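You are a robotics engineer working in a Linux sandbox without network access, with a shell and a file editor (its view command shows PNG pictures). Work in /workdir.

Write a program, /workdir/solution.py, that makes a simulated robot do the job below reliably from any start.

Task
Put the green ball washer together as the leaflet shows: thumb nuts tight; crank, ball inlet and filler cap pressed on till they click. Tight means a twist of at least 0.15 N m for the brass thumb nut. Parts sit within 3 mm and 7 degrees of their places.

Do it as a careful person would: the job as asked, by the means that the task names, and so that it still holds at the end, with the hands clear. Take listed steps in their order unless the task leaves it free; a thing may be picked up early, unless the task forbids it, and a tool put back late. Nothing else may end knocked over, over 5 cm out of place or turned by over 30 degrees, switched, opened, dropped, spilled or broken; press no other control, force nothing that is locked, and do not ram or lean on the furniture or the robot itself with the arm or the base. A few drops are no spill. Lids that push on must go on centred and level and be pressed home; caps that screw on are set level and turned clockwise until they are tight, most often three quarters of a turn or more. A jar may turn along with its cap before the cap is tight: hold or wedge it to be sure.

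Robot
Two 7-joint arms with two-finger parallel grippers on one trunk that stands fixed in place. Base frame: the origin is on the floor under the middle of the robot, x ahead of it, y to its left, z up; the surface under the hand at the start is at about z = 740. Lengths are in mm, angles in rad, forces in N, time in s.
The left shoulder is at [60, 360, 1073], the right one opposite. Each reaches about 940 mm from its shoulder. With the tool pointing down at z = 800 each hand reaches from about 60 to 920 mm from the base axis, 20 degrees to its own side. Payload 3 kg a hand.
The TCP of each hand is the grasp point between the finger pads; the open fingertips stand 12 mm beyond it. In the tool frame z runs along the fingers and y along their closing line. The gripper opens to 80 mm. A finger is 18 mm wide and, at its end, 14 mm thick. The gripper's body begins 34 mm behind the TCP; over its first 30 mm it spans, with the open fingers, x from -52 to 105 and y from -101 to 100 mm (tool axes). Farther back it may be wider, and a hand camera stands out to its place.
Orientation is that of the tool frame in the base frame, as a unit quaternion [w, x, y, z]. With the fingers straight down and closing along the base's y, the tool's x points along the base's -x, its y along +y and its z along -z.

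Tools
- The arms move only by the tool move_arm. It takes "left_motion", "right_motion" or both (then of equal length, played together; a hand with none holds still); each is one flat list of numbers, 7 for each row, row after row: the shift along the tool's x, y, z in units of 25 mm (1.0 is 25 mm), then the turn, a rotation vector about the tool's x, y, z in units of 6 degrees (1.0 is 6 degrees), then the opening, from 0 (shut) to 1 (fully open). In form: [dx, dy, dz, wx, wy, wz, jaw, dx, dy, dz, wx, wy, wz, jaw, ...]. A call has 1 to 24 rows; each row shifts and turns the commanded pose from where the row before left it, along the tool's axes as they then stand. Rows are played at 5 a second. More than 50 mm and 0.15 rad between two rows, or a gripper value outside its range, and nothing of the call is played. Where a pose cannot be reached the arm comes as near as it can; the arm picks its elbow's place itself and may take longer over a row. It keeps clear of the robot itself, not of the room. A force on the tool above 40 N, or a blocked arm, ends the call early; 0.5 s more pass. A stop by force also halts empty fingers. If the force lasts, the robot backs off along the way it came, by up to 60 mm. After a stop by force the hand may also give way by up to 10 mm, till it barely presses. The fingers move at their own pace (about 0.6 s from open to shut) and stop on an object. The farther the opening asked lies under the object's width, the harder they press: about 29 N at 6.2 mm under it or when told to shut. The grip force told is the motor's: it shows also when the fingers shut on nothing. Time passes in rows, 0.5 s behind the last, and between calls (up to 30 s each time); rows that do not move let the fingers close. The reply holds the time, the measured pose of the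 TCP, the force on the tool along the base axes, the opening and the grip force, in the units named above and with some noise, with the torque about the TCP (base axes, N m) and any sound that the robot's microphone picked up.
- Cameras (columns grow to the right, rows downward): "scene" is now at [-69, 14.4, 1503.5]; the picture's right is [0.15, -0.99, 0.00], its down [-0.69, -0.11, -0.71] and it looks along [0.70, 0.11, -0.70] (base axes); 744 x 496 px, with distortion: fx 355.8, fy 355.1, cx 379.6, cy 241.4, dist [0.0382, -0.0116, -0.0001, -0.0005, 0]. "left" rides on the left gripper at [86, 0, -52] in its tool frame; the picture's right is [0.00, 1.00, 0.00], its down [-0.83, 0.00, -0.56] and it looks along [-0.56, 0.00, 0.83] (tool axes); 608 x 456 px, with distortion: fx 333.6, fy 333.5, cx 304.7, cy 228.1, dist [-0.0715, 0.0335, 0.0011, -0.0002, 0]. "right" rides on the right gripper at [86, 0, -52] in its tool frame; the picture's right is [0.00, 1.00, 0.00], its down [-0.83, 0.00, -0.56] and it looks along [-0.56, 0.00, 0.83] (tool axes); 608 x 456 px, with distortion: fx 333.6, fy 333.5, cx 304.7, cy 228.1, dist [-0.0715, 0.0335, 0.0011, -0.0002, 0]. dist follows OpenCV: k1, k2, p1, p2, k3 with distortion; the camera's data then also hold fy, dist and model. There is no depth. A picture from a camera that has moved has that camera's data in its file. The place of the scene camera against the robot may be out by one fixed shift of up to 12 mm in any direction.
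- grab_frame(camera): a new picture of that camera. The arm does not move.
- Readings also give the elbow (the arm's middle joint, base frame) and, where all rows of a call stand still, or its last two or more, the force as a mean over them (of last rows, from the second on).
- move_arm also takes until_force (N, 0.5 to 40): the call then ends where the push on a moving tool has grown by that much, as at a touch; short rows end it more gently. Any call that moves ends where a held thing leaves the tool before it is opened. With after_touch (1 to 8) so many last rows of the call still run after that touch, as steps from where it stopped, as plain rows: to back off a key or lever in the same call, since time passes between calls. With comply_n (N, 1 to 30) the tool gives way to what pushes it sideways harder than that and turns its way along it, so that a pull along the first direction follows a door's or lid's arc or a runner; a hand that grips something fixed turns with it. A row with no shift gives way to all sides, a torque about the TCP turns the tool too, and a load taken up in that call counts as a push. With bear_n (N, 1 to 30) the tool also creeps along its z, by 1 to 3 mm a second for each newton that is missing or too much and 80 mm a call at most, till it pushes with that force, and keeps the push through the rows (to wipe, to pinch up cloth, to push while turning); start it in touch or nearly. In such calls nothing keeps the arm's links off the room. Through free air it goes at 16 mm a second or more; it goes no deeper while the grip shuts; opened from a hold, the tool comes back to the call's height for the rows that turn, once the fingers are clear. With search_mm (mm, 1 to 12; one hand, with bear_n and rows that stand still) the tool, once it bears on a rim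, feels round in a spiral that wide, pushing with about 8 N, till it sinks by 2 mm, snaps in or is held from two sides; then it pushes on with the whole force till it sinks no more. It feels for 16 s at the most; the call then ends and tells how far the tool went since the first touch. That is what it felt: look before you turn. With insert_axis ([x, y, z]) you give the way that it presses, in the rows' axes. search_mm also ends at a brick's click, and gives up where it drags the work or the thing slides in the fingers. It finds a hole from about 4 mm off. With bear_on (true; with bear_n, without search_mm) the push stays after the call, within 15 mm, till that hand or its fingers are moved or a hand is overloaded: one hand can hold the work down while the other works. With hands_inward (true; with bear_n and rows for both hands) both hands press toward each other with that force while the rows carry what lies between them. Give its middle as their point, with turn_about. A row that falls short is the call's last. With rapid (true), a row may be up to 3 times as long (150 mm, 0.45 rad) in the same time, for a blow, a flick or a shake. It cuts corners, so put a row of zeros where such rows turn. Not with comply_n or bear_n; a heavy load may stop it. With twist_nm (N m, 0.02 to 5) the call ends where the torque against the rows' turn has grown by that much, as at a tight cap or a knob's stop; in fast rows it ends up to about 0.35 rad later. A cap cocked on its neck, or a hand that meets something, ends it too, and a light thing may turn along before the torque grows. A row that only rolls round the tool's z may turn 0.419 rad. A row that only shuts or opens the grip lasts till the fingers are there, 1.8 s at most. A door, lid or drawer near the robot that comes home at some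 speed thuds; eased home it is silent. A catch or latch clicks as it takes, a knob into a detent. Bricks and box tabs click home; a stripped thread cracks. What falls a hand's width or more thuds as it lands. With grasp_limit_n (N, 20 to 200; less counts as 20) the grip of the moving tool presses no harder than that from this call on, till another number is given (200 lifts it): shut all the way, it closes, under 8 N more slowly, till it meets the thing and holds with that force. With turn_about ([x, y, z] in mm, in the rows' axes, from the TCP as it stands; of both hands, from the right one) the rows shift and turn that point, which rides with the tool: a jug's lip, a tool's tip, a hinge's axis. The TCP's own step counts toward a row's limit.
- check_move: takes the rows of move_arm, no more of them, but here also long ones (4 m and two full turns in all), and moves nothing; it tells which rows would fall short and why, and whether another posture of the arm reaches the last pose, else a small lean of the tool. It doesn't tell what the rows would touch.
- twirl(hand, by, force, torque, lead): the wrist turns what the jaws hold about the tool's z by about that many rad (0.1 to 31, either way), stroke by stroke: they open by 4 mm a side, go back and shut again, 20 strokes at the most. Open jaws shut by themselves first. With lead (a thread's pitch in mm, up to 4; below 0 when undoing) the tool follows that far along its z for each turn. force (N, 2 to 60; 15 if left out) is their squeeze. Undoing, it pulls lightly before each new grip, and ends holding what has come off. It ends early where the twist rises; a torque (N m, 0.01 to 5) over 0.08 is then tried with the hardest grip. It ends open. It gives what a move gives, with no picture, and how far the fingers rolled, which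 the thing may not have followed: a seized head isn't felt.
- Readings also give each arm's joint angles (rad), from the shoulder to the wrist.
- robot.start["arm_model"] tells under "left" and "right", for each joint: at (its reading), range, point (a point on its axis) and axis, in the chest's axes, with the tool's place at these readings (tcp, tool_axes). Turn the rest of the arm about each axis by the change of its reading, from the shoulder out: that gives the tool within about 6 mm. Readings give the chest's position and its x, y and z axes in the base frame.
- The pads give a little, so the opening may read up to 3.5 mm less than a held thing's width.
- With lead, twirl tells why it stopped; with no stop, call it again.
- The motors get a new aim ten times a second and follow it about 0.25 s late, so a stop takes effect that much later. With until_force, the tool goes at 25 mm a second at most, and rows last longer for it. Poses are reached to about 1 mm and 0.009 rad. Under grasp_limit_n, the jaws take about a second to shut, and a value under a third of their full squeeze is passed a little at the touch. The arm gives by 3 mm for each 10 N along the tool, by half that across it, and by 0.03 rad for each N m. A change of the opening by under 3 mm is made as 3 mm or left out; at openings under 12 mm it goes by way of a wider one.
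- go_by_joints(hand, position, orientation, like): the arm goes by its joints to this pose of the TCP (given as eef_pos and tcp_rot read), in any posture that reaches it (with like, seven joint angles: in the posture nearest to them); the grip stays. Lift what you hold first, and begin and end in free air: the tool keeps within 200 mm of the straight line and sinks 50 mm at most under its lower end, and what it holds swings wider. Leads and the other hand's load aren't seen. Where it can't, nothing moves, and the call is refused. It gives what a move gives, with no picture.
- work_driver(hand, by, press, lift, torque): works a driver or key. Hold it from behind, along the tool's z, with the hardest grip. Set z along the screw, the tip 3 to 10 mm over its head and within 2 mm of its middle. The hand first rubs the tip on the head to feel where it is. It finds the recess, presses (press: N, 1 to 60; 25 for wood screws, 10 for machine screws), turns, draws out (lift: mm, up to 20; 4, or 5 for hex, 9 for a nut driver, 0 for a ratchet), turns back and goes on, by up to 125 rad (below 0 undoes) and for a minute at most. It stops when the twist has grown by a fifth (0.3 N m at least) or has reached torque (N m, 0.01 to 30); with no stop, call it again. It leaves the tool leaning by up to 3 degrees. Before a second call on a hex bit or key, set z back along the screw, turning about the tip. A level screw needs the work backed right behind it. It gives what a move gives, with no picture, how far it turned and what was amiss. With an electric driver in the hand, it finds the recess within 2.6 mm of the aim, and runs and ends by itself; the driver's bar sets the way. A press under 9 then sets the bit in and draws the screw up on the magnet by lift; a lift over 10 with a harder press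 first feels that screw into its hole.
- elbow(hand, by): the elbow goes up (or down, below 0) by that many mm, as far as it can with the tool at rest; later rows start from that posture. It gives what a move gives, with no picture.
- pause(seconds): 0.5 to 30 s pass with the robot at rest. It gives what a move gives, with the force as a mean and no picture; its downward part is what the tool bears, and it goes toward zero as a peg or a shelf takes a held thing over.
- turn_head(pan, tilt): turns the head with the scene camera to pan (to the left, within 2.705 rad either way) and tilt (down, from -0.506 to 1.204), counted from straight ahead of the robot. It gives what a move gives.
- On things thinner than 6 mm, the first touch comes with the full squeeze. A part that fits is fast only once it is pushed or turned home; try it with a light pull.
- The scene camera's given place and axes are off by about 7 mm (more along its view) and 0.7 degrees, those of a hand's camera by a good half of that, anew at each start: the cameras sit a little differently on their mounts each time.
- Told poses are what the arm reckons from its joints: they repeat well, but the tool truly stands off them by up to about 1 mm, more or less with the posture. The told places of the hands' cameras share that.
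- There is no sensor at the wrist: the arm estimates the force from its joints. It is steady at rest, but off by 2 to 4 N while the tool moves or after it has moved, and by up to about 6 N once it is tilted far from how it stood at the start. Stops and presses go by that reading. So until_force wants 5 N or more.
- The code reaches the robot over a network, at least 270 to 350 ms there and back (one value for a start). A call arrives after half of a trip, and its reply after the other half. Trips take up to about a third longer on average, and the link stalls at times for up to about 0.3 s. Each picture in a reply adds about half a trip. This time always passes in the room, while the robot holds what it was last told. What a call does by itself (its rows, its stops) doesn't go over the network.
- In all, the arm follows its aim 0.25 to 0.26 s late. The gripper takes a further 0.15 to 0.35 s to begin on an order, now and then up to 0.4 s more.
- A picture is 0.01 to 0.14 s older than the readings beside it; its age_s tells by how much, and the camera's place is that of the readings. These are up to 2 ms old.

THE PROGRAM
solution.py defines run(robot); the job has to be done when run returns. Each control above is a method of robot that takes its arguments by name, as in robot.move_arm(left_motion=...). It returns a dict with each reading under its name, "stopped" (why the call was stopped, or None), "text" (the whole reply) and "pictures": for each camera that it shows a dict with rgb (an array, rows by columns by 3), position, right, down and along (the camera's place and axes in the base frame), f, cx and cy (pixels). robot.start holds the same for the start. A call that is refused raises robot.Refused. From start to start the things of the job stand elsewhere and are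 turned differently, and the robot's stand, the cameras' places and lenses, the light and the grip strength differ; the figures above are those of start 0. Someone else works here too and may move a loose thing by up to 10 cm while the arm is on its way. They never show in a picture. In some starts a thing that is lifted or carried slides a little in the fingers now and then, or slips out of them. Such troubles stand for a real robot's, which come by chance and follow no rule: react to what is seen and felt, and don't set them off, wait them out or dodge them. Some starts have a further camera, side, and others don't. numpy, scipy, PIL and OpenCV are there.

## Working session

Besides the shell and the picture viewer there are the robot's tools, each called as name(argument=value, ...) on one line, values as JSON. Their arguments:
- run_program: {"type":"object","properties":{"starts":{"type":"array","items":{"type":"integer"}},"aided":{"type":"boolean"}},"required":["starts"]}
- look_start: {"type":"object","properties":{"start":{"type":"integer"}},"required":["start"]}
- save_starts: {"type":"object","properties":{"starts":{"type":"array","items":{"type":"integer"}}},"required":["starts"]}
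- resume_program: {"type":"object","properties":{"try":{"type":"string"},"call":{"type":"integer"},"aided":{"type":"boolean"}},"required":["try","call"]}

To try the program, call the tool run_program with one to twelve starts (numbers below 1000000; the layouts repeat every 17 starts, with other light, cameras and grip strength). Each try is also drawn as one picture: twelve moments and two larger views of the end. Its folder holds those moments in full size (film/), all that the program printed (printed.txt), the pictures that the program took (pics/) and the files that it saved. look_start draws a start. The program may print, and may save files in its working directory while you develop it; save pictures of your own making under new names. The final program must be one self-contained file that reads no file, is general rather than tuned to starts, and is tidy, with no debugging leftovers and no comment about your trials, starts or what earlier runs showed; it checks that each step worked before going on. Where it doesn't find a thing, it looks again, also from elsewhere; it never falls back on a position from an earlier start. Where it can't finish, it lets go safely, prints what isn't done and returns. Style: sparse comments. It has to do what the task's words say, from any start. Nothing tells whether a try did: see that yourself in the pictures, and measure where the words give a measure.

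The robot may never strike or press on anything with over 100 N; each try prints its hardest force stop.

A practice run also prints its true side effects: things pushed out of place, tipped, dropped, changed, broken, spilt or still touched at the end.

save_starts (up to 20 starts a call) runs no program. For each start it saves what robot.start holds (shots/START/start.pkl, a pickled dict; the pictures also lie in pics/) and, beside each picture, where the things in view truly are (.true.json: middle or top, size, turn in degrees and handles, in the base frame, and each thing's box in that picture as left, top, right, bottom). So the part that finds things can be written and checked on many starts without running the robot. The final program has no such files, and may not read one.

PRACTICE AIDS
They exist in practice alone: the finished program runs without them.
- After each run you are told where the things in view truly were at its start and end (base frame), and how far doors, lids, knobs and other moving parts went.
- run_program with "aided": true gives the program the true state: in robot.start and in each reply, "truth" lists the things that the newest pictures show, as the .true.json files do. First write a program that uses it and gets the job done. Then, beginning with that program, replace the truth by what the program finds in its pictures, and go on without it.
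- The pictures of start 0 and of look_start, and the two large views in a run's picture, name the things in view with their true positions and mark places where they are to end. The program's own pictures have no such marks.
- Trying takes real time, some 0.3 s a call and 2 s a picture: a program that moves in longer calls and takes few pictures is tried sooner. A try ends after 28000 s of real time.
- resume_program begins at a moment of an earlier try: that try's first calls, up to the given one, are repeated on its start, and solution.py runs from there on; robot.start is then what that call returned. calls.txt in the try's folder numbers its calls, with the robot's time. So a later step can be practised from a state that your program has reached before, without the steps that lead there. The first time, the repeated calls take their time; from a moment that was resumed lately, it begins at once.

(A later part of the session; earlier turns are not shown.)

```bash
cd /workdir; cat src/e_find.py src/f_arm.py
```

```text
# ---------------------------------------------------------------- finding things

SUITS = np.eye(SLATE + 1, dtype=np.float32)    # how well a colour of a model goes with each colour class
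SUITS[PALE, BLACK], SUITS[SLATE, [BLUE, PALE, BLACK]] = 0.6, (1, 0.7, 0.7)

# A thing as it may be in a picture, how well its colours suit, and the share of its edges found.
Match = namedtuple('Match', 'thing colour share')


def slide_template(view, pieces, masks, box):
    """Slides the picture of (solid, pose) pieces over a box of pixels.

    masks[c] tells how well each pixel suits colour c, masks[TABLE] how well it suits the surround.
    Returns the best score and the shift in pixels that gives it.
    """
    local = [(solid, view.local(T)) for solid, T in pieces]
    uv = np.concatenate([view.project(apply(T, solid.corners)) for solid, T in local])
    scale = view.focal[0] / max(apply(local[-1][1], local[-1][0].middle)[2], 30)
    zoom = min(1.0, 70 / np.ptp(uv, axis=0).max())
    rim = max(2.0, 3 * scale * zoom)
    origin = np.floor(uv.min(0) - (rim + 2) / zoom)
    width, height = np.ceil((uv.max(0) - origin) * zoom + rim + 3).astype(int)
    drawn = np.zeros((height, width), np.uint8)
    for solid, T in local:
        view.paint(drawn, solid, T, origin=origin, zoom=zoom)
    body = (drawn > 0).astype(np.uint8)
    ring = cv2.dilate(body, disc(rim)) - body
    low, high = np.floor(np.multiply(box, zoom)).astype(int)
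    warp = np.c_[np.eye(2) / zoom, origin + low / zoom]
    total = 0
    areas = np.bincount(drawn.ravel())
    shares = np.sqrt(areas) / np.sqrt(areas[1:]).sum()
    for colour in np.flatnonzero(areas):
        shape = ring / max(ring.sum(), 1) if colour == TABLE else (drawn == colour) * shares[colour] / areas[colour]
        crop = cv2.warpAffine(masks[colour], warp, tuple(high - low + (width, height)),
                              flags=cv2.INTER_LINEAR | cv2.WARP_INVERSE_MAP, borderValue=0.4 * (colour != TABLE))
        total = total + cv2.matchTemplate(crop, shape.astype(np.float32), cv2.TM_CCORR)
    _, best, _, at = cv2.minMaxLoc(total)
    return best, (at + low) / zoom


def slide_pose(view, pieces, T, masks, box):
    """The score and the pose of the best match near T, for pieces given relative to T."""
    score, pixels = slide_template(view, [(solid, T @ P) for solid, P in pieces], masks, box)
    middle = apply(T @ pieces[-1][1], pieces[-1][0].middle)
    return score, shift(*view.on_level(view.pixels(middle) + pixels, middle[2])[0] - middle) @ T


def blobs(mask, least):
    count, _, stats, centres = cv2.connectedComponentsWithStats(mask.astype(np.uint8))
    return [(centres[i], stats[i]) for i in np.argsort(-stats[:, 4]) if i and stats[i, 4] >= least]


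class Sight:
    """What a view holds beyond the things that are already accounted for."""

    def __init__(self, view, known):
        self.view = view
        self.drawn = np.zeros(view.size[::-1], np.uint8)
        self.covered = np.zeros_like(self.drawn)
        for owner, solid, T in view.blockers:
            if not isinstance(owner, Thing):
                view.paint(self.covered, solid, T, 1)
        for thing in known:
            self.account(thing)

    def account(self, thing):
        self.view.paint(self.drawn, thing.kind.solid, self.view.local(thing.pose))

    def spare(self, colour):
        """Pixels of a colour that no known thing explains."""
        own = self.drawn > 0 if colour in (PALE, BLACK) else SUITS[self.drawn, colour] > 0
        taken = cv2.dilate(own.astype(np.uint8) | self.covered, disc(2))
        return (self.view.colours == colour) & (taken == 0)

    def masks(self, solid, key):
        """How well each pixel suits each colour of a solid, and the surround of one that is sought by a key colour."""
        classes = self.view.colours
        unsure = 0.45 * ((self.covered > 0) | (self.drawn > 0) & (classes != TABLE))
        masks = {}
        for colour in {*solid.colours, WOOD, RED}:
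            suits = sum(SUITS[colour, seen] * self.spare(seen) for seen in np.flatnonzero(SUITS[colour]))
            masks[colour] = np.maximum(suits, unsure).astype(np.float32)
        spill = self.spare(key)
        if key == PALE:
            spill = cv2.morphologyEx(spill.astype(np.uint8), cv2.MORPH_OPEN, disc(2))
        masks[TABLE] = -spill.astype(np.float32)
        return masks


def settle(view, owner, solid, T, spins):
    """Fits a thing that lies on the table; returns its pose and the share of its edges found."""
    middle = shift(*apply(T, solid.middle))
    before, after = view.local(middle), inv(middle) @ T
    reach = max(4, 0.11 * solid.radius)
    step = max(0.6, 1.2 * before[2, 3] / view.focal[0], reach / 9)
    swing = np.degrees(1.5 * step / solid.radius)
    moves = twists(spread(reach, step), spread(reach, step), 0, 0, 0, spread(max(7, 3 * swing) * spins, swing))
    middle = middle @ moves[edge_scores(view, owner, solid, before @ moves @ after).argmax()]

    def pose(x):
        return middle @ shift(x[0], x[1]) @ rz(x[2]) @ after

    slack = (4, 4, 8 if spins else 0.01)
    x, (share,) = fit_edges([(view, owner, solid, lambda x: view.local(pose(x)))], slack, (3, 2, 2))
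    return pose(x), share


def in_sight(view, owner, solid, T):
    """The share of a solid's near side that the view shows."""
    local = view.local(T)
    return view.shows(apply(local, solid.seen_skin(inv(local)[:3, 3], 120)[:, :3]), owner).mean()


def likeness(view, owner, solid, T):
    """The share of a solid's visible skin that has its colour in the picture."""
    skin = solid.seen_skin(inv(T)[:3, 3])
    points = apply(T, skin[:, :3])
    keep = view.shows(points, owner)
    u, v = np.round(view.project(points[keep])).astype(int).T
    seen, own = view.colours[v, u], skin[keep, 6].astype(int)
    mirrored = (own == PALE) * np.select([seen == TABLE, seen == GREEN], [0.5, 0], 1)
    return np.maximum(SUITS[own, seen] > 0, mirrored).sum() / (keep.sum() + 2)


def spot(sight, kind, stand, level, allowed):
    """Matches for a part that lies in a certain way at a certain height, among what a sight leaves unexplained."""
    view, solid, masks = sight.view, kind.solid, None
    scale = view.focal[0] / (view.pose[2, 3] - view.level)
    seeds = cv2.morphologyEx(sight.spare(stand.colour).astype(np.uint8), cv2.MORPH_OPEN, disc(max(1, 1.4 * scale)))
    middle = apply(stand.pose, solid.middle)
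    pieces = ([(stand.rest.solid, np.eye(4))] if stand.rest else []) + [(solid, stand.pose)]
    for centre, (left, top, width, height, area) in blobs(seeds, 25):
        at = view.on_level(centre, level + middle[2])[0]
        extent = 2 * solid.radius * view.focal[0] / np.linalg.norm(at - view.pose[:3, 3])
        if not allowed(at, 40) or not 0.02 < area / extent ** 2 < 4:
            continue
        masks = masks or sight.masks(solid, stand.colour)
        reach = np.array([width, height]) / 2 + extent * (0.4 if kind in (CRANK, SIGN) else 0.15)
        tries = [slide_pose(view, pieces, shift(*at[:2], level) @ rz(yaw) @ shift(*-middle[:2]), masks, (-reach, reach))
                 for yaw in kind.headings(stand.pose, 15)]
        tries.sort(key=lambda t: -t[0])
        for score, T in tries[:4]:
            if score > max(0.3, tries[0][0] - 0.12):
                T = slide_pose(view, pieces, T, masks, ((-6, -6), (6, 6)))[1]
                T, share = settle(view, None, solid, T @ stand.pose, kind.spins(stand.pose))
                base = T @ inv(stand.pose)
                if allowed(apply(T, solid.middle), 0):
                    thing = Thing(kind, T, 'loose', stand.rest and Thing(stand.rest, base, 'fixed'))
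                    yield Match(thing, slide_pose(view, pieces, base, masks, ((0, 0), (0, 0)))[0], share)


def face_flag(view, thing):
    """Turns the sign's pose round if the red flag shows on its blank side, or fails to show on its face."""
    eye = inv(view.local(thing.pose))[:3, 3]
    facing = thing.pose if eye[0] < 0 else thing.pose @ rz(180)
    points = apply(view.local(facing), np.array([(-2.1, y, z) for y in (0, -3, -6) for z in (52, 54, 56)]))
    if abs(unit(eye - 54 * Z)[0]) > 0.3 and view.shows(points, thing).all():
        u, v = np.round(view.project(points)).astype(int).T
        thing.pose = facing if np.mean(view.colours[v, u] == RED) > 0.3 else facing @ rz(180)


def tub_masks(view):
    masks = {c: (view.colours == c).astype(np.float32) for c in (GREEN, YELLOW)}
    masks[PALE], masks[TABLE] = np.full_like(masks[GREEN], 0.5), -masks[GREEN]
    return masks


def find_tub(view):
    """The tub in a view from afar, told from the lid by its yellow label."""
    masks, pieces, found = tub_masks(view), [(TUB.solid, np.eye(4))], []
    for centre, _ in blobs(view.colours == YELLOW, 40)[:6]:
        label = view.on_level(centre, view.level + 60)[0]
        if within_reach(label):
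            reach = 25 * view.focal / np.linalg.norm(label - view.pose[:3, 3])
            found += [slide_pose(view, pieces, shift(*label[:2], view.level) @ rz(yaw) @ shift(90), masks, (-reach, reach))
                      for yaw in spread(48, 4)]
    score, T = max(found, key=lambda f: f[0], default=(0, None))
    return T if score > 0.55 else None


def find_leaflet(view, tub):
    """The leaflet behind the tub, by its outline and its twelve figures."""
    light = np.log(view.tone[..., 0] + 8)
    ink = np.minimum(blur(cv2.morphologyEx(light, cv2.MORPH_CLOSE, disc(9)) - light, 1.5), 0.5)
    figures, gaps = (apply(ry(25), np.array([(0, y, z) for y in columns for z in (43, 129, 216)]))
                     for columns in ((-147, -48, 50, 149), (-198, -97, 1, 99, 198)))
    found = []
    for yaw in spread(20, 2):
        poses = tub.pose @ shift(200) @ twists(spread(90, 4), spread(300, 5), 0, 0, 0, yaw)
        dark, blank = (view.sample(ink, view.pixels(points @ poses[0, :3, :3].T + poses[:, None, :3, 3])).mean(1)
                       for points in (figures, gaps))
        score = edge_scores(view, None, LEAFLET.solid, view.local(poses)) + 2 * (dark - blank)
        found.append((score.max(), poses[score.argmax()]))
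    return max(found, key=lambda f: f[0])[1]


def within_reach(point, margin=0):
    return 400 - margin < point[0] < 980 + margin and -620 - margin < point[1] < 720 + margin


# ---------------------------------------------------------------- arms

WRIST_BALL = 52.0


class Trouble(Exception):
    """A step did not work out."""


class Stuck(Exception):
    """The job cannot go on."""


class Chain:
    """The joints of one arm."""

    def __init__(self, model, chest, side):
        self.side = side
        self.rest, self.limits = np.array(model['at']), np.array(model['range'])
        self.limits[3, 0] = 0.48
        self.points = apply(chest, np.array(model['point']))
        self.axes = unit(np.array(model['axis']) @ chest[:3, :3].T)
        self.tool = chest @ pose_of(model['tcp'], np.transpose(model['tool_axes']))

    def frames(self, q):
        turns = Rotation.from_rotvec(((q - self.rest)[..., None] * self.axes).reshape(-1, 3)).as_matrix().reshape(-1, 7, 3, 3)
        R, t, points, axes = np.tile(np.eye(3), (len(q), 1, 1)), np.zeros((len(q), 3)), [], []
        for i in range(7):
            points.append(R @ self.points[i] + t)
            axes.append(R @ self.axes[i])
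            R = R @ turns[:, i]
            t = points[-1] - R @ self.points[i]
        return R @ self.tool[:3, :3], R @ self.tool[:3, 3] + t, np.stack(points, 1), np.stack(axes, 1)

    def pose(self, q):
        R, t, _, _ = self.frames(q[None])
        return pose_of(t[0], R[0])

    def clearance(self, q, cloud):
        """The least gap, in some postures, between a cloud and the balls that enclose the wrist and the near forearm."""
        R, tool, points, axes = self.frames(np.reshape(q, (-1, 7)))
        along, knuckle, forearm, inner = R[..., 2], points[:, 5], self.side * axes[:, 4], -self.side * axes[:, 5]
        spine = [tool - 247 * along, tool - 157 * along, tool - 207 * along, knuckle - 8 * inner, knuckle + 85 * inner,
                 knuckle + 170 * forearm + 20 * inner, knuckle + 260 * forearm]
        centres = np.concatenate([np.linspace(a, b, 5) for a, b in zip(spine, spine[1:])]).reshape(-1, 3)
        high = cloud[cloud[:, 2] > centres[:, 2].min() - WRIST_BALL - 30]
        return cdist(high, centres).min(initial=np.inf) - WRIST_BALL

    def solve(self, goals):
        """Joint angles, elbow up, for each tool pose, and a cost that is infinite where it is out of reach."""
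        goals = np.reshape(goals, (-1, 4, 4))
        q = np.tile([0, 0.4, 0, 1.5, 0, 1.2, 0.0], (len(goals), 1))
        away = goals[:, :3, 3] - self.points[0]
        q[:, 0] = np.arctan2(away[:, 1], away[:, 0]) * self.axes[0, 2]
        R, _, _, axes = self.frames(q)
        q[:, 6] = np.arctan2((np.cross(R[..., 0], goals[:, :3, 0]) * axes[:, 6]).sum(1), (R[..., 0] * goals[:, :3, 0]).sum(1))
        free = [0, 1, 3, 4, 5, 6]
        for _ in range(22):
            R, p, points, axes = self.frames(q)
            miss = np.c_[(goals[:, :3, 3] - p) / 300, Rotation.from_matrix(goals[:, :3, :3] @ R.transpose(0, 2, 1)).as_rotvec()]
            J = np.concatenate([np.cross(axes, p[:, None] - points) / 300, axes], 2)[:, free]
            step = np.linalg.solve(J @ J.transpose(0, 2, 1) + 1e-3 * np.eye(6), J @ miss[..., None])[..., 0]
            q[:, free] += step / np.maximum(1, np.abs(step).max(1, keepdims=True) / 0.4)
            q[:, :6] = np.clip(q[:, :6], *self.limits[:6].T)
        q[:, 6] = (q[:, 6] - self.limits[6].mean() + np.pi) % (2 * np.pi) + self.limits[6].mean() - np.pi
        room = np.minimum(q - self.limits[:, 0], self.limits[:, 1] - q).min(1)
        cost = 40 * np.maximum(0, 0.5 - room) + 2 * np.abs(q[:, 4]) + 0.8 * np.abs(q[:, 6])
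        return q, np.where((np.linalg.norm(miss, axis=1) < 0.003) & (room > 0.12), cost, np.inf)


def line(start, goal, speed, turn_rate=38.0):
    """Poses along a straight move, one for each fifth of a second."""
    count = max(1, int(np.ceil(5 * max(distance(start, goal) / speed, angle(start, goal) / turn_rate))))
    steps = np.r_[0.35, 0.7, np.ones(count - 2), 0.7, 0.35] if speed > 40 and count > 1 else np.ones(count)
    return [between(start, goal, part) for part in np.cumsum(steps) / steps.sum()]


class Arm:
    """One arm: what it reads, where its camera sits and what it holds."""

    def __init__(self, robot, name):
        self.robot, self.name = robot, name
        start = robot.start
        self.side = 1 if name == 'left' else -1
        chest = pose_of(start['chest position'], np.transpose(start['chest axes']))
        self.chain = Chain(start['arm_model'][name], chest, self.side)
        self.read(start)
        self.aim, self.jaw = self.pose, 80.0
        self.mount, self.camera_error = inv(self.pose) @ View(start['pictures'][name]).told, np.eye(4)
        self.bias = np.zeros(3)
        self.held = self.grip = self.width = self.least = self.origin = self.first_look = None
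        self.parked = self.clicked = False

    def read(self, reply):
        w, *xyz = reply[self.name + '_tcp_rot']
        self.pose = pose_of(reply[self.name + '_eef_pos'], Rotation.from_quat([*xyz, w]).as_matrix())
        self.force = np.array(reply[self.name + '_wrist_force'])
        self.moment = np.array(reply[self.name + '_moment'])  #dbg
        self.opening = reply[self.name + '_opening']
        self.joints = np.array(reply[self.name + '_joint angles'])
        if re.search('heard:.*(snap|click)', reply['text']):
            self.clicked = True
        return reply

    def lost_grip(self):
        return self.opening < self.least

    @property
    def hand(self):
        return Hand(max(self.jaw, self.opening), self.held and (self.held.kind.solid, self.grip))

    def play(self, poses, touching=False, **how):
        """Runs through poses, one a row, from the pose last aimed at. Returns why it stopped early, or None."""
        for first in range(0, len(poses), 24):
            path = [self.aim, *poses[first:first + 24]]
            steps = [inv(a) @ b for a, b in zip(path, path[1:])]
            rows = [float(v) for step in steps for v in (*step[:3, 3] / 25, *rotvec(step) / rad(6), self.jaw / 80)]
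            try:
                stopped = self.read(self.robot.move_arm(**{self.name + '_motion': rows}, **how))['stopped']
            except self.robot.Refused as refusal:
                raise Trouble(f'a move was refused: {refusal}') from None
            if stopped:
                fine = [between(a, b, part) for a, b in zip(path, path[1:]) for part in np.linspace(0, 1, 12)]
                near = min(fine, key=lambda T: distance(T, self.pose) + angle(T, self.pose))
                self.aim = near if 'until_force' in how and distance(near, self.pose) < 3 else self.pose
            elif not touching and (distance(path[-1], self.pose) > 6 or angle(path[-1], self.pose) > 5):
                self.aim, stopped = self.pose, 'fell short'
            else:
                self.aim = between(path[-1], self.pose, 0 if touching else 0.4)
            if self.held and ('left the tool' in str(stopped) or self.lost_grip()):
                self.opening = 0.0
                raise Trouble(f'the {self.held.kind.name} slipped out of the fingers')
            if stopped:
                return stopped
        return None

    def move(self, goal, speed=120.0, **how):
        return self.play(line(self.aim, goal, speed), **how)

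    def feel(self, goal, force=12.0, speed=25.0):
        """Moves slowly till a touch; returns how far from the goal it ended."""
        self.move(goal, speed, touching=True, until_force=force)
        return distance(self.pose, goal)

    def search(self, way, width):
        """Feels round on a rim for the hole."""
        self.play([self.aim] * 3, True, bear_n=8, search_mm=width, insert_axis=[float(v) for v in way @ self.aim[:3, :3]])
        self.aim = self.pose

    def rise(self, height):
        clear = shift(z=min(height, 20)) @ self.aim
        self.play(line(self.aim, clear, 30) + line(clear, shift(z=height) @ self.aim, 80))

    def wrist_passes(self, cloud, depth):
        """Whether the wrist stays clear when the hand sinks that far, if need be with the elbow raised."""
        if self.chain.clearance(self.joints, cloud + depth * Z) < 8:
            self.read(self.robot.elbow(hand=self.name, by=200))
        return self.chain.clearance(self.joints, cloud + depth * Z) > 3

    def set_jaw(self, opening):
        if opening != self.jaw:
            self.jaw = float(np.clip(opening, 0, 80))
            self.play([self.aim], touching=True)

    def line_up(self, goal, way):
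        """Comes to a goal from one side till the reading is in line with it, since the arm sticks in tiny moves."""
        aim = goal
        for _ in range(4):
            back = shift(*5 * way) @ aim
            self.play(line(self.aim, back, 25) + line(back, aim, 25), touching=True)
            miss = np.cross(way, np.cross((goal - self.pose)[:3, 3], way))
            if np.linalg.norm(miss) < 0.35:
                break
            aim = shift(*0.7 * miss) @ aim
```

```bash
cd /workdir; cat src/g_bench.py
```

```text
# ---------------------------------------------------------------- the bench

CLEAR = 85.0    # above this height no loose part stands in the way


class Bench:
    """What is known of the table, and the looking and moving that go by it."""

    def __init__(self, robot):
        self.robot = robot
        self.arms = [Arm(robot, 'left'), Arm(robot, 'right')]
        self.level = 740.0
        self.things, self.mistakes, self.ground = [], [], []
        self.upset, self.shunned = set(), Counter()
        self.tub = self.leaflet = None
        self.place = None    # where the washer belongs, while it is moved aside

    def standing(self):
        return [t for t in self.things if t.state != 'held'] + [t.rest for t in self.things if t.rest]

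    def loose(self, kind):
        return [t for t in self.things if t.kind is kind and t.state == 'loose']

    def assembly(self):
        return [t for t in self.things if t is self.tub or t.state == 'seated']

    def washer(self):
        """The tub, and the lid once it is on."""
        return [t for t in self.assembly() if t.kind in (TUB, LID)]

    def cloud(self, *but):
        clouds = [apply(t.pose, t.kind.solid.cloud) for t in self.standing() if t not in but]
        return np.concatenate(clouds + [np.zeros((0, 3))]).astype(np.float32)

    def leave_rest(self, thing):
        self.things.append(thing.rest)
        thing.rest = None

    def lose(self, thing):
        self.things.remove(thing)
        self.mistakes.append((thing.kind, thing.middle))
        self.upset.add(thing.kind)

    # ------------------------------------------------------------ moving

    def tracks(self, arm, goal):
        """Ways over the table to a goal, the best first. A part is carried round the open tub, not over it."""
        ends = np.array([arm.aim[:2, 3], goal[:2, 3]])
        if not arm.held or arm.held.kind is LID or len(self.washer()) > 1:
            return [ends]
        ring = apply(self.tub.pose, np.array([(0, -90, 0), (-125, -85, 0), (-125, 85, 0), (0, 90, 0)]))

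        def cost(track):
            points = np.concatenate([np.linspace(a, b, 40) for a, b in zip(track, track[1:])])
            x, y, _ = np.abs(apply(inv(self.tub.pose), np.c_[points, points[:, 0]])).T
            return np.linalg.norm(np.diff(points, axis=0), axis=1) @ np.where((x < 95) & (y < 62), 9, 1)[1:] + 40 * len(track)

        detours = [np.r_[ends[:1], ring[a:b, :2][::way], ends[1:]] for b in range(5) for a in range(b) for way in (1, -1)]
        return [track for track in sorted(detours, key=cost)[:4] if cost(track) < cost(ends)] + [ends]

    def route(self, arm, goal):
        """Waypoints up and across, to above a goal, that keep the hand clear of everything known."""
        hand, cloud, start = arm.hand, self.cloud(), arm.aim
        q = arm.chain.solve([start, goal])[0]
        winding = abs(q[0, 6] - q[1, 6]) > 2
        halfway = arm.chain.pose(q.mean(0)) if winding else between(start, goal, 0.5)
        for track in self.tracks(arm, goal):
            marks = np.cumsum(np.r_[0, np.linalg.norm(np.diff(track, axis=0), axis=1) + 1e-6])
            marks /= marks[-1]
            parts = np.union1d(marks, [0.5] * int(winding))
            turned = [between(start, halfway, 2 * p) if p < 0.5 else between(halfway, goal, 2 * p - 1) for p in parts]
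            for height in self.level + np.arange(CLEAR, 400, 15):
                heights = np.interp(parts, (0, 1), np.maximum(height, (start[2, 3], goal[2, 3])))
                places = np.c_[np.interp(parts, marks, track[:, 0]), np.interp(parts, marks, track[:, 1]), heights]
                way = [placed(T, place) for T, place in zip(turned, places)]
                poses = way + [T for leg in zip(way, way[1:]) for T in line(*leg, 39, 20)[1::2]]
                if all(hand.clearance(T, cloud, self.level + CLEAR - 24) > 18 for T in poses):
                    q, costs = arm.chain.solve(poses)
                    if len(track) > 2 and np.isinf(costs[1:len(way) - 1]).any():
                        break
                    if arm.chain.clearance(q, cloud) > 22:
                        return way
        raise Trouble('no free way for the arm')

    def travel(self, arm, goal, alone=True):
        for other in self.arms:
            if alone and other is not arm:
                self.park(other)
        arm.parked = False
        way = self.route(arm, goal)
        poses = line(arm.aim, way[0], 90) if distance(arm.aim, way[0]) > 1 else []
        if arm.play(poses + [T for leg in zip(way, way[1:]) for T in line(*leg, 170)]) or distance(arm.pose, way[-1]) > 8:
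            raise Trouble('the arm did not get there')
        if distance(way[-1], goal) > 1 and arm.feel(goal) > 4:
            arm.move(shift(z=30) @ arm.aim, 40)
            raise Trouble('something is in the way')

    def park(self, arm):
        if not arm.parked:
            goal = shift(430, 470 * arm.side, self.level + 280) @ DOWN
            way = [arm.aim, *self.route(arm, goal), goal]
            arm.play([T for leg in zip(way, way[1:]) if not np.allclose(*leg) for T in line(*leg, 150)])
            arm.parked = True

    def stand_off(self, arm, target, reach, yaw=0.0, lean=10.0):
        """Takes the camera to look at a point from about that distance and heading."""
        hand, cloud = arm.hand, self.cloud()
        ways = sorted(((turned, leaned, farther) for turned in spread(90, 15) for leaned in spread(30, 10) for farther in (0, 50)),
                      key=lambda w: abs(w[0]) + abs(w[1]) + w[2])
        poses = []
        for turned, leaned, farther in ways:
            camera = rz(yaw + turned) @ ry(lean + leaned) @ DOWN @ arm.mount
            poses.append(placed(camera, target - (reach + farther) * camera[:3, 2]) @ inv(arm.mount))
        for pose, q, cost in zip(poses, *arm.chain.solve(poses)):
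            if cost < 8 and hand.clearance(pose, cloud, self.level + CLEAR - 24) > 20 and arm.chain.clearance(q, cloud) > 28:
                self.travel(arm, pose)
                return True
        return False

    # ------------------------------------------------------------ looking

    def look(self, arm):
        view = View(self.robot.grab_frame(camera=arm.name)['pictures'][arm.name], self.level)
        view.pose = shift(*arm.bias) @ view.told @ arm.camera_error
        self.list_blockers(arm, view)
        return view

    def list_blockers(self, arm, view):
        tool = inv(arm.mount)
        view.blockers = [(arm, FINGER, tool @ rz(side) @ shift(y=arm.opening / 2)) for side in (0, 180)]
        view.blockers += [(t, t.kind.solid, view.local(t.pose)) for t in self.standing()]
        if arm.held:
            view.blockers.append((arm.held, arm.held.kind.solid, tool @ arm.grip))

    def find_fixtures(self):
        """The tub and the leaflet, roughly, from the head."""
        for arm in self.arms:
            self.park(arm)
        for pan in (None, 0.0, 0.4, -0.4):
            if pan is not None:
                self.robot.turn_head(pan=pan, tilt=0.75)
            view = View(self.robot.grab_frame(camera='scene')['pictures']['scene'], self.level)
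            pose = find_tub(view)
            if pose is not None:
                self.tub = Thing(TUB, pose, 'fixed')
                self.leaflet = Thing(LEAFLET, find_leaflet(view, self.tub), 'fixed')
                self.things = [self.tub, self.leaflet]
                return
        raise Trouble('the tub was not found')

    def sight_washer(self, view):
        """Likely poses of the tub within some centimetres of where it is thought to be."""
        bodies, masks, T = self.washer(), tub_masks(view), self.tub.pose
        pieces = [(t.kind.solid, inv(T) @ t.pose) for t in bodies]
        for reach, yaws in ((110, spread(16, 4)), (20, spread(4, 1))):
            T = max((slide_pose(view, pieces, T @ rz(yaw), masks, ((-reach, -reach), (reach, reach))) for yaw in yaws),
                    key=lambda t: t[0])[1]
        view.blockers = [blocker for blocker in view.blockers if blocker[0] not in self.assembly()]
        found = []
        for rise in (0, -3, 3) if len(bodies) == 1 else (0,):
            poses = T @ twists(spread(9, 1.5), spread(9, 1.5), rise, 0, 0, spread(4, 0.8))
            scores = edge_scores(view, None, pieces[-1][0], view.local(poses @ pieces[-1][1]))
            found.append(poses[scores.argmax()])
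        return found

    def find_fingers(self, arm, view):
        """Where the hand's camera sits, roughly, by how it sees the open fingers."""
        told = arm.mount @ inv(arm.camera_error)
        errors = twists(spread(12, 1.2), spread(12, 1.2), spread(14, 2), 0, 0, 0)
        view.blockers = []
        arm.camera_error = errors[edge_scores(view, arm, FINGER_MARKS, inv(told @ errors)).argmax()]
        arm.mount, view.pose = told @ arm.camera_error, view.told @ arm.camera_error
        self.list_blockers(arm, view)

    def calibrate(self, arm):
        """Learns where the hand's camera truly sits, and where the tub stands, from several views of the tub."""
        views, tubs, tools = [], [], []
        for reach, yaw, lean in ((320, 0, 15), (230, 70, 0), (240, -95, 5), (250, -170, 25), (230, 0, -10), (280, -45, 0), (280, 30, 20)):
            if len(views) < 5 and self.stand_off(arm, self.tub.middle, reach, yaw * arm.side, lean):
                view = self.look(arm)
                if not views:
                    self.find_fingers(arm, view)
                T, share = max((fit_pose(view, self.tub, view.local(pose), (4, 4, 4, 1, 1, 2), (5, 3, 2, 2))
                                for pose in self.sight_washer(view)), key=lambda fit: fit[1])
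                if share > 0.55:
                    views.append(view)
                    tubs.append(T)
                    tools.append(arm.pose)
                    seen = shift(*(view.pose @ T)[:2, 3], self.level) @ rz(heading(view.pose @ T))
                    self.leaflet.pose, self.tub.pose = shift(*(seen - self.tub.pose)[:3, 3]) @ self.leaflet.pose, seen
        if len(views) < 3:
            raise Trouble('the tub was not seen well')
        # The camera's told place is off the tool's by a fixed shift in the room, besides its mount.
        apart = np.concatenate([(tool - view.told)[:3, 3] for tool, view in zip(tools, views)] + [np.zeros(3)])
        terms = [np.c_[np.eye(3), tool[:3, :3]] for tool in tools] + [np.eye(3, 6) * (0.2, 0.2, 1, 0, 0, 0)]
        arm.bias = np.linalg.lstsq(np.concatenate(terms), apart, rcond=None)[0][:3]
        for view in views:
            view.told = shift(*arm.bias) @ view.told
        told = np.mean([inv(tool) @ view.told for tool, view in zip(tools, views)], 0)
        told = pose_of(told[:3, 3], told[:3, :3])
        rough, corners = self.tub.pose, np.array(list(np.ndindex(2, 2, 2))) * (180, 110, 100) - (90, 55, 0)

        def tub(x):
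            return rough @ shift(*x[6:9]) @ rz(x[9])

        def misses(x):
            apart = [apply(view.told @ twist(x) @ T, corners) - apply(tub(x), corners) for view, T in zip(views, tubs)]
            return np.r_[np.ravel(apart), x / slack]

        slack = np.array([4, 4, 4, 0.5, 0.5, 0.5, 30, 30, 2, 10])
        x = least_squares(misses, np.zeros(10), loss='soft_l1').x
        for view in views:
            view.blockers = view.blockers[:2]
        sightings = [(view, None, TUB.solid, lambda x, v=view: inv(v.told @ twist(x)) @ tub(x)) for view in views]
        x, _ = fit_edges(sightings, slack, (3, 2), x)
        sightings += [(view, arm, FINGER_MARKS, lambda x: inv(told @ twist(x))) for view in views]
        x, shares = fit_edges(sightings, slack, (4, 3, 2), x)
        if np.mean(shares) < 0.65:
            raise Trouble('the views of the tub do not agree')
        arm.camera_error, arm.mount = twist(x), told @ twist(x)
        self.leaflet.pose = shift(*(tub(x) - rough)[:3, 3]) @ self.leaflet.pose
        self.tub.pose, self.level = tub(x), tub(x)[2, 3]
        for view in views:
            view.pose = view.told @ arm.camera_error
            self.list_blockers(arm, view)
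        poses = self.leaflet.pose @ twists(spread(27, 1.5), spread(16, 2), 0, 0, 0, spread(5, 0.5))
        self.leaflet.pose = poses[sum(edge_scores(view, self.leaflet, LEAFLET.solid, view.local(poses)) for view in views).argmax()]

    def move_washer(self, motion):
        for thing in self.assembly():
            thing.pose = motion @ thing.pose

    def track_washer(self, view, point):
        """Brings the washer's pose up to date from a view, truest round a point on it; tells whether it was seen."""
        about = self.tub.pose @ shift(*point)
        bodies = self.washer()

        def moved(x):
            return about @ shift(*x[:2]) @ rz(x[2]) @ inv(about)

        x, shares = fit_edges([(view, t, t.kind.solid, lambda x, t=t: view.local(moved(x) @ t.pose)) for t in bodies],
                              (2, 2, 0.5), (8, 5, 3, 2, 2))
        print('     washer', x, np.round(shares, 2))  #dbg
        if max(shares) > 0.35:
            self.move_washer(moved(x))
            [note(view, t, view.local(t.pose)) for t in bodies]  #dbg
        return max(shares) > 0.35

    def refind_washer(self, arm):
        """Looks at the whole washer, which may have been pushed."""
        for yaw in (0, 60, -60):
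            if self.stand_off(arm, self.tub.middle, 300, yaw, 15):
                view = self.look(arm)
                motion = self.sight_washer(view)[0] @ inv(self.tub.pose)
                self.move_washer(motion)
                self.list_blockers(arm, view)
                if self.track_washer(view, 0 * Z):
                    return
                self.move_washer(inv(motion))

    def on_lid(self, point, margin):
        lids = [t for t in self.things if t.kind is LID and t.state != 'held']
        return any((np.abs(apply(inv(t.pose), point)[:2]) < np.add((88, 71), margin)).all() for t in lids)

    def on_table(self, point, margin):
        """Whether a part could lie on the table at a point: in reach, beside the tub and the lid, and before the leaflet."""
        x, y, _ = apply(inv(self.leaflet.pose), point)
        beside = (np.abs(apply(inv(self.tub.pose), point)[:2]) > np.subtract((95, 70), margin)).any()
        return within_reach(point, margin) and beside and not self.on_lid(point, -margin) and not (x > margin and abs(y) < 210)

    def observe(self, arm):
        """Checks the loose things that the hand's camera shows, and looks for the missing ones."""
        view = self.look(arm)
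        eye, confirmed, unsure = view.pose[:3, 3], [], []
        for thing in [t for t in self.things if t.state == 'loose']:
            solid, reach = thing.kind.solid, np.linalg.norm(thing.middle - eye)
            if reach < 330 and in_sight(view, thing, solid, thing.pose) > 0.7:
                pose, thing.share = settle(view, thing, solid, thing.pose, thing.kind.spins(thing.pose))
                there = thing.share > max(0.4, 0.7 - 0.45 * likeness(view, thing, solid, view.local(pose)))
                if there and reach < 1.2 * thing.range:
                    thing.pose = pose
                if there and reach > 0.75 * thing.range:
                    thing.range = min(reach, thing.range)
                    confirmed.append(thing)
                else:
                    self.things.remove(thing)
                    unsure.append((thing, there))
        self.list_blockers(arm, view)
        awaited = [stand.rest for kind in self.missing() for stand in kind.stands]
        sight = Sight(view, [t for t in self.standing() if t.kind not in awaited])
        for kind in PARTS:
            confirmed += self.pick_out(sight, kind)
            for thing, there in [entry for entry in unsure if entry[0].kind is kind]:
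                twin = next((t for t in confirmed if np.linalg.norm(t.middle - thing.middle) < 15), None)
                if twin is None and there and kind in self.missing():
                    self.things.append(thing)
                    confirmed.append(thing)
                    sight.account(thing)
                elif twin is None:
                    self.mistakes.append((kind, thing.middle))
                elif there and twin.kind is kind and thing.share > twin.share + 0.05:
                    twin.pose, twin.rest = thing.pose, thing.rest
        for thing in confirmed:
            if thing.kind is SIGN:
                face_flag(view, thing)
        return confirmed

    def pick_out(self, sight, kind):
        """Adds the missing parts of a kind that a sight shows well; one that was upset may lie anyhow."""
        view, found = sight.view, []
        stands, floors = kind.stands[:1], [(self.level, self.on_table)]
        if kind in self.upset:
            stands = kind.stands
            floors += [(t.pose[2, 3] + 5, self.on_lid) for t in self.standing() if t.kind is LID]
        for _ in range(kind.count + 2):
            if kind not in self.missing():
                break
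            taken = [t.middle for t in self.standing() if t.kind.count]
            matches = [match for stand in stands for floor in floors for match in spot(sight, kind, stand, *floor)
                       if all(np.linalg.norm(match.thing.middle - point) > 12 for point in taken)]
            thing, colour, share = max(matches, key=lambda m: m.colour + m.share, default=(None, 0, 0))
            spotted(view, matches)  #dbg
            if colour + share < 1.15:
                break
            thing.range, thing.share = np.linalg.norm(thing.middle - view.pose[:3, 3]), share
            doubtful = any(k is kind and np.linalg.norm(p - thing.middle) < 8 for k, p in self.mistakes)
            if colour > 0.5 and thing.range < (220 if doubtful else 420) and in_sight(view, None, kind.solid, thing.pose) > 0.7:
                self.things.append(thing)
                if self.on_table(thing.middle, 0) or kind is LID:
                    self.ground += [thing.middle[:2] + 12 * np.array(way) for way in ((1, 0), (-1, 0), (0, 1), (0, -1))]
                found.append(thing)
            for t in filter(None, (thing.rest, thing)):
                sight.account(t)
                view.blockers.append((t, t.kind.solid, view.local(t.pose)))
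        return found

    def missing(self):
        return [kind for kind in PARTS if sum(t.kind is kind for t in self.things) < kind.count]

    def lookouts(self, arm):
        """Where to look for parts on an arm's side: point, distance and heading, the likeliest first."""
        x, y, z = self.tub.pose[:3, 3]
        for ahead, aside, reach, yaw in ((-70, 250, 290, 0), (70, 240, 290, 0), (70, 130, 240, -45), (-110, 130, 240, -30),
                                         (0, 400, 280, 0), (110, 330, 240, 30), (-120, 330, 240, 30), (-150, 0, 240, 0)):
            yield np.array([x + ahead, y + aside * arm.side, z]), reach, yaw * arm.side

    def survey(self, arm, first, last):
        for lookout in list(self.lookouts(arm))[first:last]:
            if self.missing() and self.stand_off(arm, *lookout):
                self.observe(arm)

    def look_anew(self, kind):
        """Takes a fresh look at the loose parts of a kind, which may lie otherwise than was thought."""
        self.upset.add(kind)
        for thing in self.loose(kind):
            arm, thing.range = self.arms[int(thing.middle[1] < self.tub.pose[1, 3])], np.inf
            arm.jaw = 80
            if self.stand_off(arm, thing.middle, 200):
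                self.observe(arm)

    def seek(self, kind):
        """Looks for a part that is not where it was: first close by, then everywhere."""
        near = next((point for lost, point in self.mistakes[::-1] if lost is kind), self.tub.middle)
        arms = sorted(self.arms, key=lambda arm: arm.side * (self.tub.pose[1, 3] - near[1]))
        close = [(arms[0], (np.r_[near[:2], self.level], reach, yaw * arms[0].side))
                 for reach, yaw in ((270, 0), (230, -70), (230, 70))]
        for count, (arm, lookout) in enumerate(close + [(arm, lookout) for arm in arms for lookout in self.lookouts(arm)]):
            if kind not in self.missing():
                break
            if count:
                self.upset.add(kind)
            arm.jaw = 80
            if self.stand_off(arm, *lookout):
                self.observe(arm)
```

```bash
cd /workdir; cat src/h_plan.py
```

```text
# ---------------------------------------------------------------- planning

REGRIP = 14.0    # what setting a part down on the way costs, in the units of Chain.solve

# A way to have a hand on a part: its cost, the part's pose at rest, the tool's pose, and whether that is in the seat.
Way = namedtuple('Way', 'cost pose tool seated')
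Plan = namedtuple('Plan', 'cost thing arm grip start stop')


def room_for(bench, tool, opening, cloud, drop=0.0):
    """How much higher than a pose the hand must stop to have room, and the gap that is left."""
    hand = bare_hand(round(opening))
    for rise in np.arange(0, drop + 1, 2.0):
        gap = hand.clearance(shift(z=rise) @ tool, cloud, bench.level - 2, 12)
        if gap > 2.2 and (gap > 3.5 or rise > drop - 2):
            return rise, min(gap, *(hand.clearance(shift(z=rise + up) @ tool, cloud, bench.level, 12) for up in (15, 40)))
    return 0.0, 0.0


def leaning(solid, pose, tool):
    """The tool's pose with the part on one edge, so that the tool stands a little straighter and the part still settles right."""
    middle = shift(*apply(pose, solid.middle))
    lean = middle @ turn(rad(9) * unit(np.cross(Z, tool[:3, 2]))) @ inv(middle)
    return shift(z=apply(pose, solid.corners)[:, 2].min() - apply(lean @ pose, solid.corners)[:, 2].min()) @ lean @ tool


def ways_to(bench, kind, pose, cloud, grips, seat=None, putting=False):
    """For each arm and grip, the cheapest way to have the hand on a part at a pose."""
    cloud = cloud[np.linalg.norm(cloud[:, :2] - pose[:2, 3], axis=1) < 350]
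    options = []
    for part in [pose @ T for T in (seat.turns if seat else kind.alike)]:
        for grip in grips:
            tool = part @ grip.pose
            if tool[2, 2] < -0.5 and abs(tool[2, 1]) < 0.2 and (not grip.skewed or part[2, :3] @ grip.up > 0.99):
                options.append((grip, Way(grip.cost / 2, part, tool, seat is not None)))
                if putting and tool[2, 2] > -0.76 and not grip.skewed:
                    options.append((grip, Way(grip.cost / 2 + 3, part, leaning(kind.solid, part, tool), False)))
    ways, rooms = {}, {}
    arms = bench.arms[1:] if seat and kind is CRANK else bench.arms
    for arm in arms if options else ():
        q, costs = arm.chain.solve([shift(z=up) @ way.tool for _, way in options for up in (0, 90)])
        q, costs = q.reshape(-1, 2, 7), costs.reshape(-1, 2).max(1)
        for k in np.argsort(costs):
            grip, way = options[k]
            known = ways[arm, grip].cost if (arm, grip) in ways else np.inf
            if way.cost + costs[k] < known:
                if k not in rooms:
                    rooms[k] = room_for(bench, way.tool, grip.width + (6 if seat else 12), cloud, seat.drop if seat else 0)
                rise, gap = rooms[k]
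                cost = way.cost + costs[k] + 0.4 * rise + 0.5 * max(0, 8 - gap) + bench.shunned[arm, grip]
                if gap > 2 and cost < known:
                    wrist = arm.chain.clearance(q[k], cloud - rise * Z)
                    cost += 0.4 * max(0, 28 - wrist)
                    if wrist > 10 and cost < known:
                        ways[arm, grip] = way._replace(cost=cost)
    return ways


def free_spots(bench, thing, cloud, toward, count=5):
    """Places clear of a cloud among the parts, where there is surely table."""
    ground = np.array(bench.ground)
    grid = np.stack(np.meshgrid(*(np.arange(a, b, 20) for a, b in zip(ground.min(0), ground.max(0)))), -1).reshape(-1, 2)
    grid = grid[Delaunay(ground).find_simplex(grid) >= 0]
    low, high = (cKDTree(points[:, :2]).query(grid)[0] for points in (cloud, cloud[cloud[:, 2] > bench.level + 45]))
    merit = np.minimum(low, 70) + np.minimum(high, 110) - 0.25 * np.linalg.norm(grid - toward[:2], axis=1) - 0.2 * grid[:, 0]
    spots = []
    for k in np.argsort(-merit):
        if low[k] > min(thing.kind.solid.radius, 35) + 18 and bench.on_table(np.r_[grid[k], bench.level], -30):
            if len(spots) < count and all(np.linalg.norm(grid[k] - other) > 70 for other in spots):
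                spots.append(grid[k])
    return spots


def stopovers(bench, thing, toward, stands):
    """Poses in which a part could be set down on the way."""
    kind, cloud = thing.kind, bench.cloud(thing)
    if bench.place is not None:
        cloud = np.r_[cloud, apply(bench.place, TUB.solid.cloud)]
    others = cKDTree(cloud)
    poses = [shift(x, y, bench.level) @ rz(yaw) @ shift(*-apply(stand.pose, kind.solid.middle)[:2]) @ stand.pose
             for x, y in free_spots(bench, thing, cloud, toward)
             for stand in stands if stand.rest is None for yaw in kind.headings(stand.pose, 45)]
    return [pose for pose in poses if others.query(apply(pose, kind.solid.cloud[::4]))[0].min() > 18]


def cheapest(thing, here, onward):
    plans = [Plan(way.cost + onward[key].cost, thing, *key, way, onward[key]) for key, way in here.items() if key in onward]
    return min(plans, key=lambda plan: plan.cost, default=Plan(np.inf, *[None] * 5))


def by_stopovers(bench, thing, there, toward, thorough):
    """The first carry of the cheapest way to a seat on which a part is set down and taken anew."""
    kind, cloud, onward = thing.kind, bench.cloud(thing), dict(there)
    here = ways_to(bench, kind, thing.pose, cloud, [*kind.grips, *kind.spare, *kind.skewed])
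    grips = [grip for _, grip in [*there, *sorted(here, key=lambda key: here[key].cost)[:40]]]
    grips = list(dict.fromkeys(grips + [grip for grip in [*kind.grips, *kind.spare] if thorough]))
    poses = stopovers(bench, thing, toward, kind.stands if thorough else kind.stands[:1]) if here else []
    stops = [ways_to(bench, kind, pose, cloud, grips, putting=True) for pose in poses]
    for ways in stops * 3:
        flat = {key: way for key, way in ways.items() if np.allclose(way.tool, way.pose @ key[1].pose)}
        rest = REGRIP + cheapest(thing, flat, onward).cost
        for key, way in ways.items():
            if way.cost + rest < (onward[key].cost if key in onward else np.inf):
                onward[key] = way._replace(cost=way.cost + rest)
    return cheapest(thing, here, onward)


def plan_for(bench, seat):
    """The next carry on the best way from the table to a seat, or None."""
    kind, goal = seat.kind, bench.tub.pose @ seat.pose
    strays = [thing for thing in bench.loose(kind) if thing is seat.thing or bench.on_lid(thing.middle, 0)]
    things = strays or bench.loose(kind)
    there = ways_to(bench, kind, goal, bench.cloud(*strays), kind.grips, seat)
    plans = [cheapest(thing, ways_to(bench, kind, thing.pose, bench.cloud(thing), kind.grips), there) for thing in things]
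    for thorough, enough in ((False, 2 * REGRIP), (True, 1000)):
        if min(plan.cost for plan in plans) > enough:
            plans += [by_stopovers(bench, thing, there, goal[:3, 3], thorough) for thing in things]
    plan = min(plans, key=lambda plan: plan.cost)
    return plan if plan.thing else None


def slides_freely(bench, place):
    """Whether the washer can be dragged to a place without meeting anything or leaving the table."""
    points = np.concatenate([apply(t.pose, t.kind.solid.cloud) for t in bench.assembly()])
    others, step = cKDTree(bench.cloud(*bench.assembly())), (place - bench.tub.pose)[:3, 3]
    gaps = [others.query(points + part * step, distance_upper_bound=10)[0].min() for part in np.linspace(0, 1, 12)]
    return min(gaps[1:]) > min(6, gaps[0] - 1) and place[0, 3] > np.min(bench.ground, 0)[0] + 55


def better_place(bench, seat):
    """A place for the washer from which it does not bar the way to a part, or None."""
    if bench.place is None:
        bench.place = bench.tub.pose
    for ahead in (-45, -95, 45):
        place = bench.place @ shift(ahead)
        if distance(place, bench.tub.pose) > 15 and slides_freely(bench, place):
            step = shift(*(place - bench.tub.pose)[:3, 3])
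            bench.move_washer(step)
            plan = plan_for(bench, seat)
            bench.move_washer(inv(step))
            if plan:
                return place
    return None


def swing_of(bench, arm, tool, nut):
    """How far, either way from now, the hand can go round a nut, given the tool's pose for each angle."""
    turns = spread(240, 10)
    poses = [tool(turned) for turned in turns]
    q, cost = arm.chain.solve(poses)
    cloud, ends = bench.cloud(nut), []
    for step in (1, -1):
        k = len(turns) // 2
        while (0 <= k + step < len(turns) and np.isfinite(cost[k + step]) and np.abs(q[k + step] - q[k]).max() < 0.4
               and bare_hand(30).clearance(poses[k + step], cloud, bench.level) > 1.5
               and arm.chain.clearance(q[k + step], cloud) > 18):
            k += step
        ends.append(turns[k])
    extra = max(0, ends[0] - ends[1] - 240) / 2
    return max(0, ends[0] - extra), min(0, ends[1] + extra)
```

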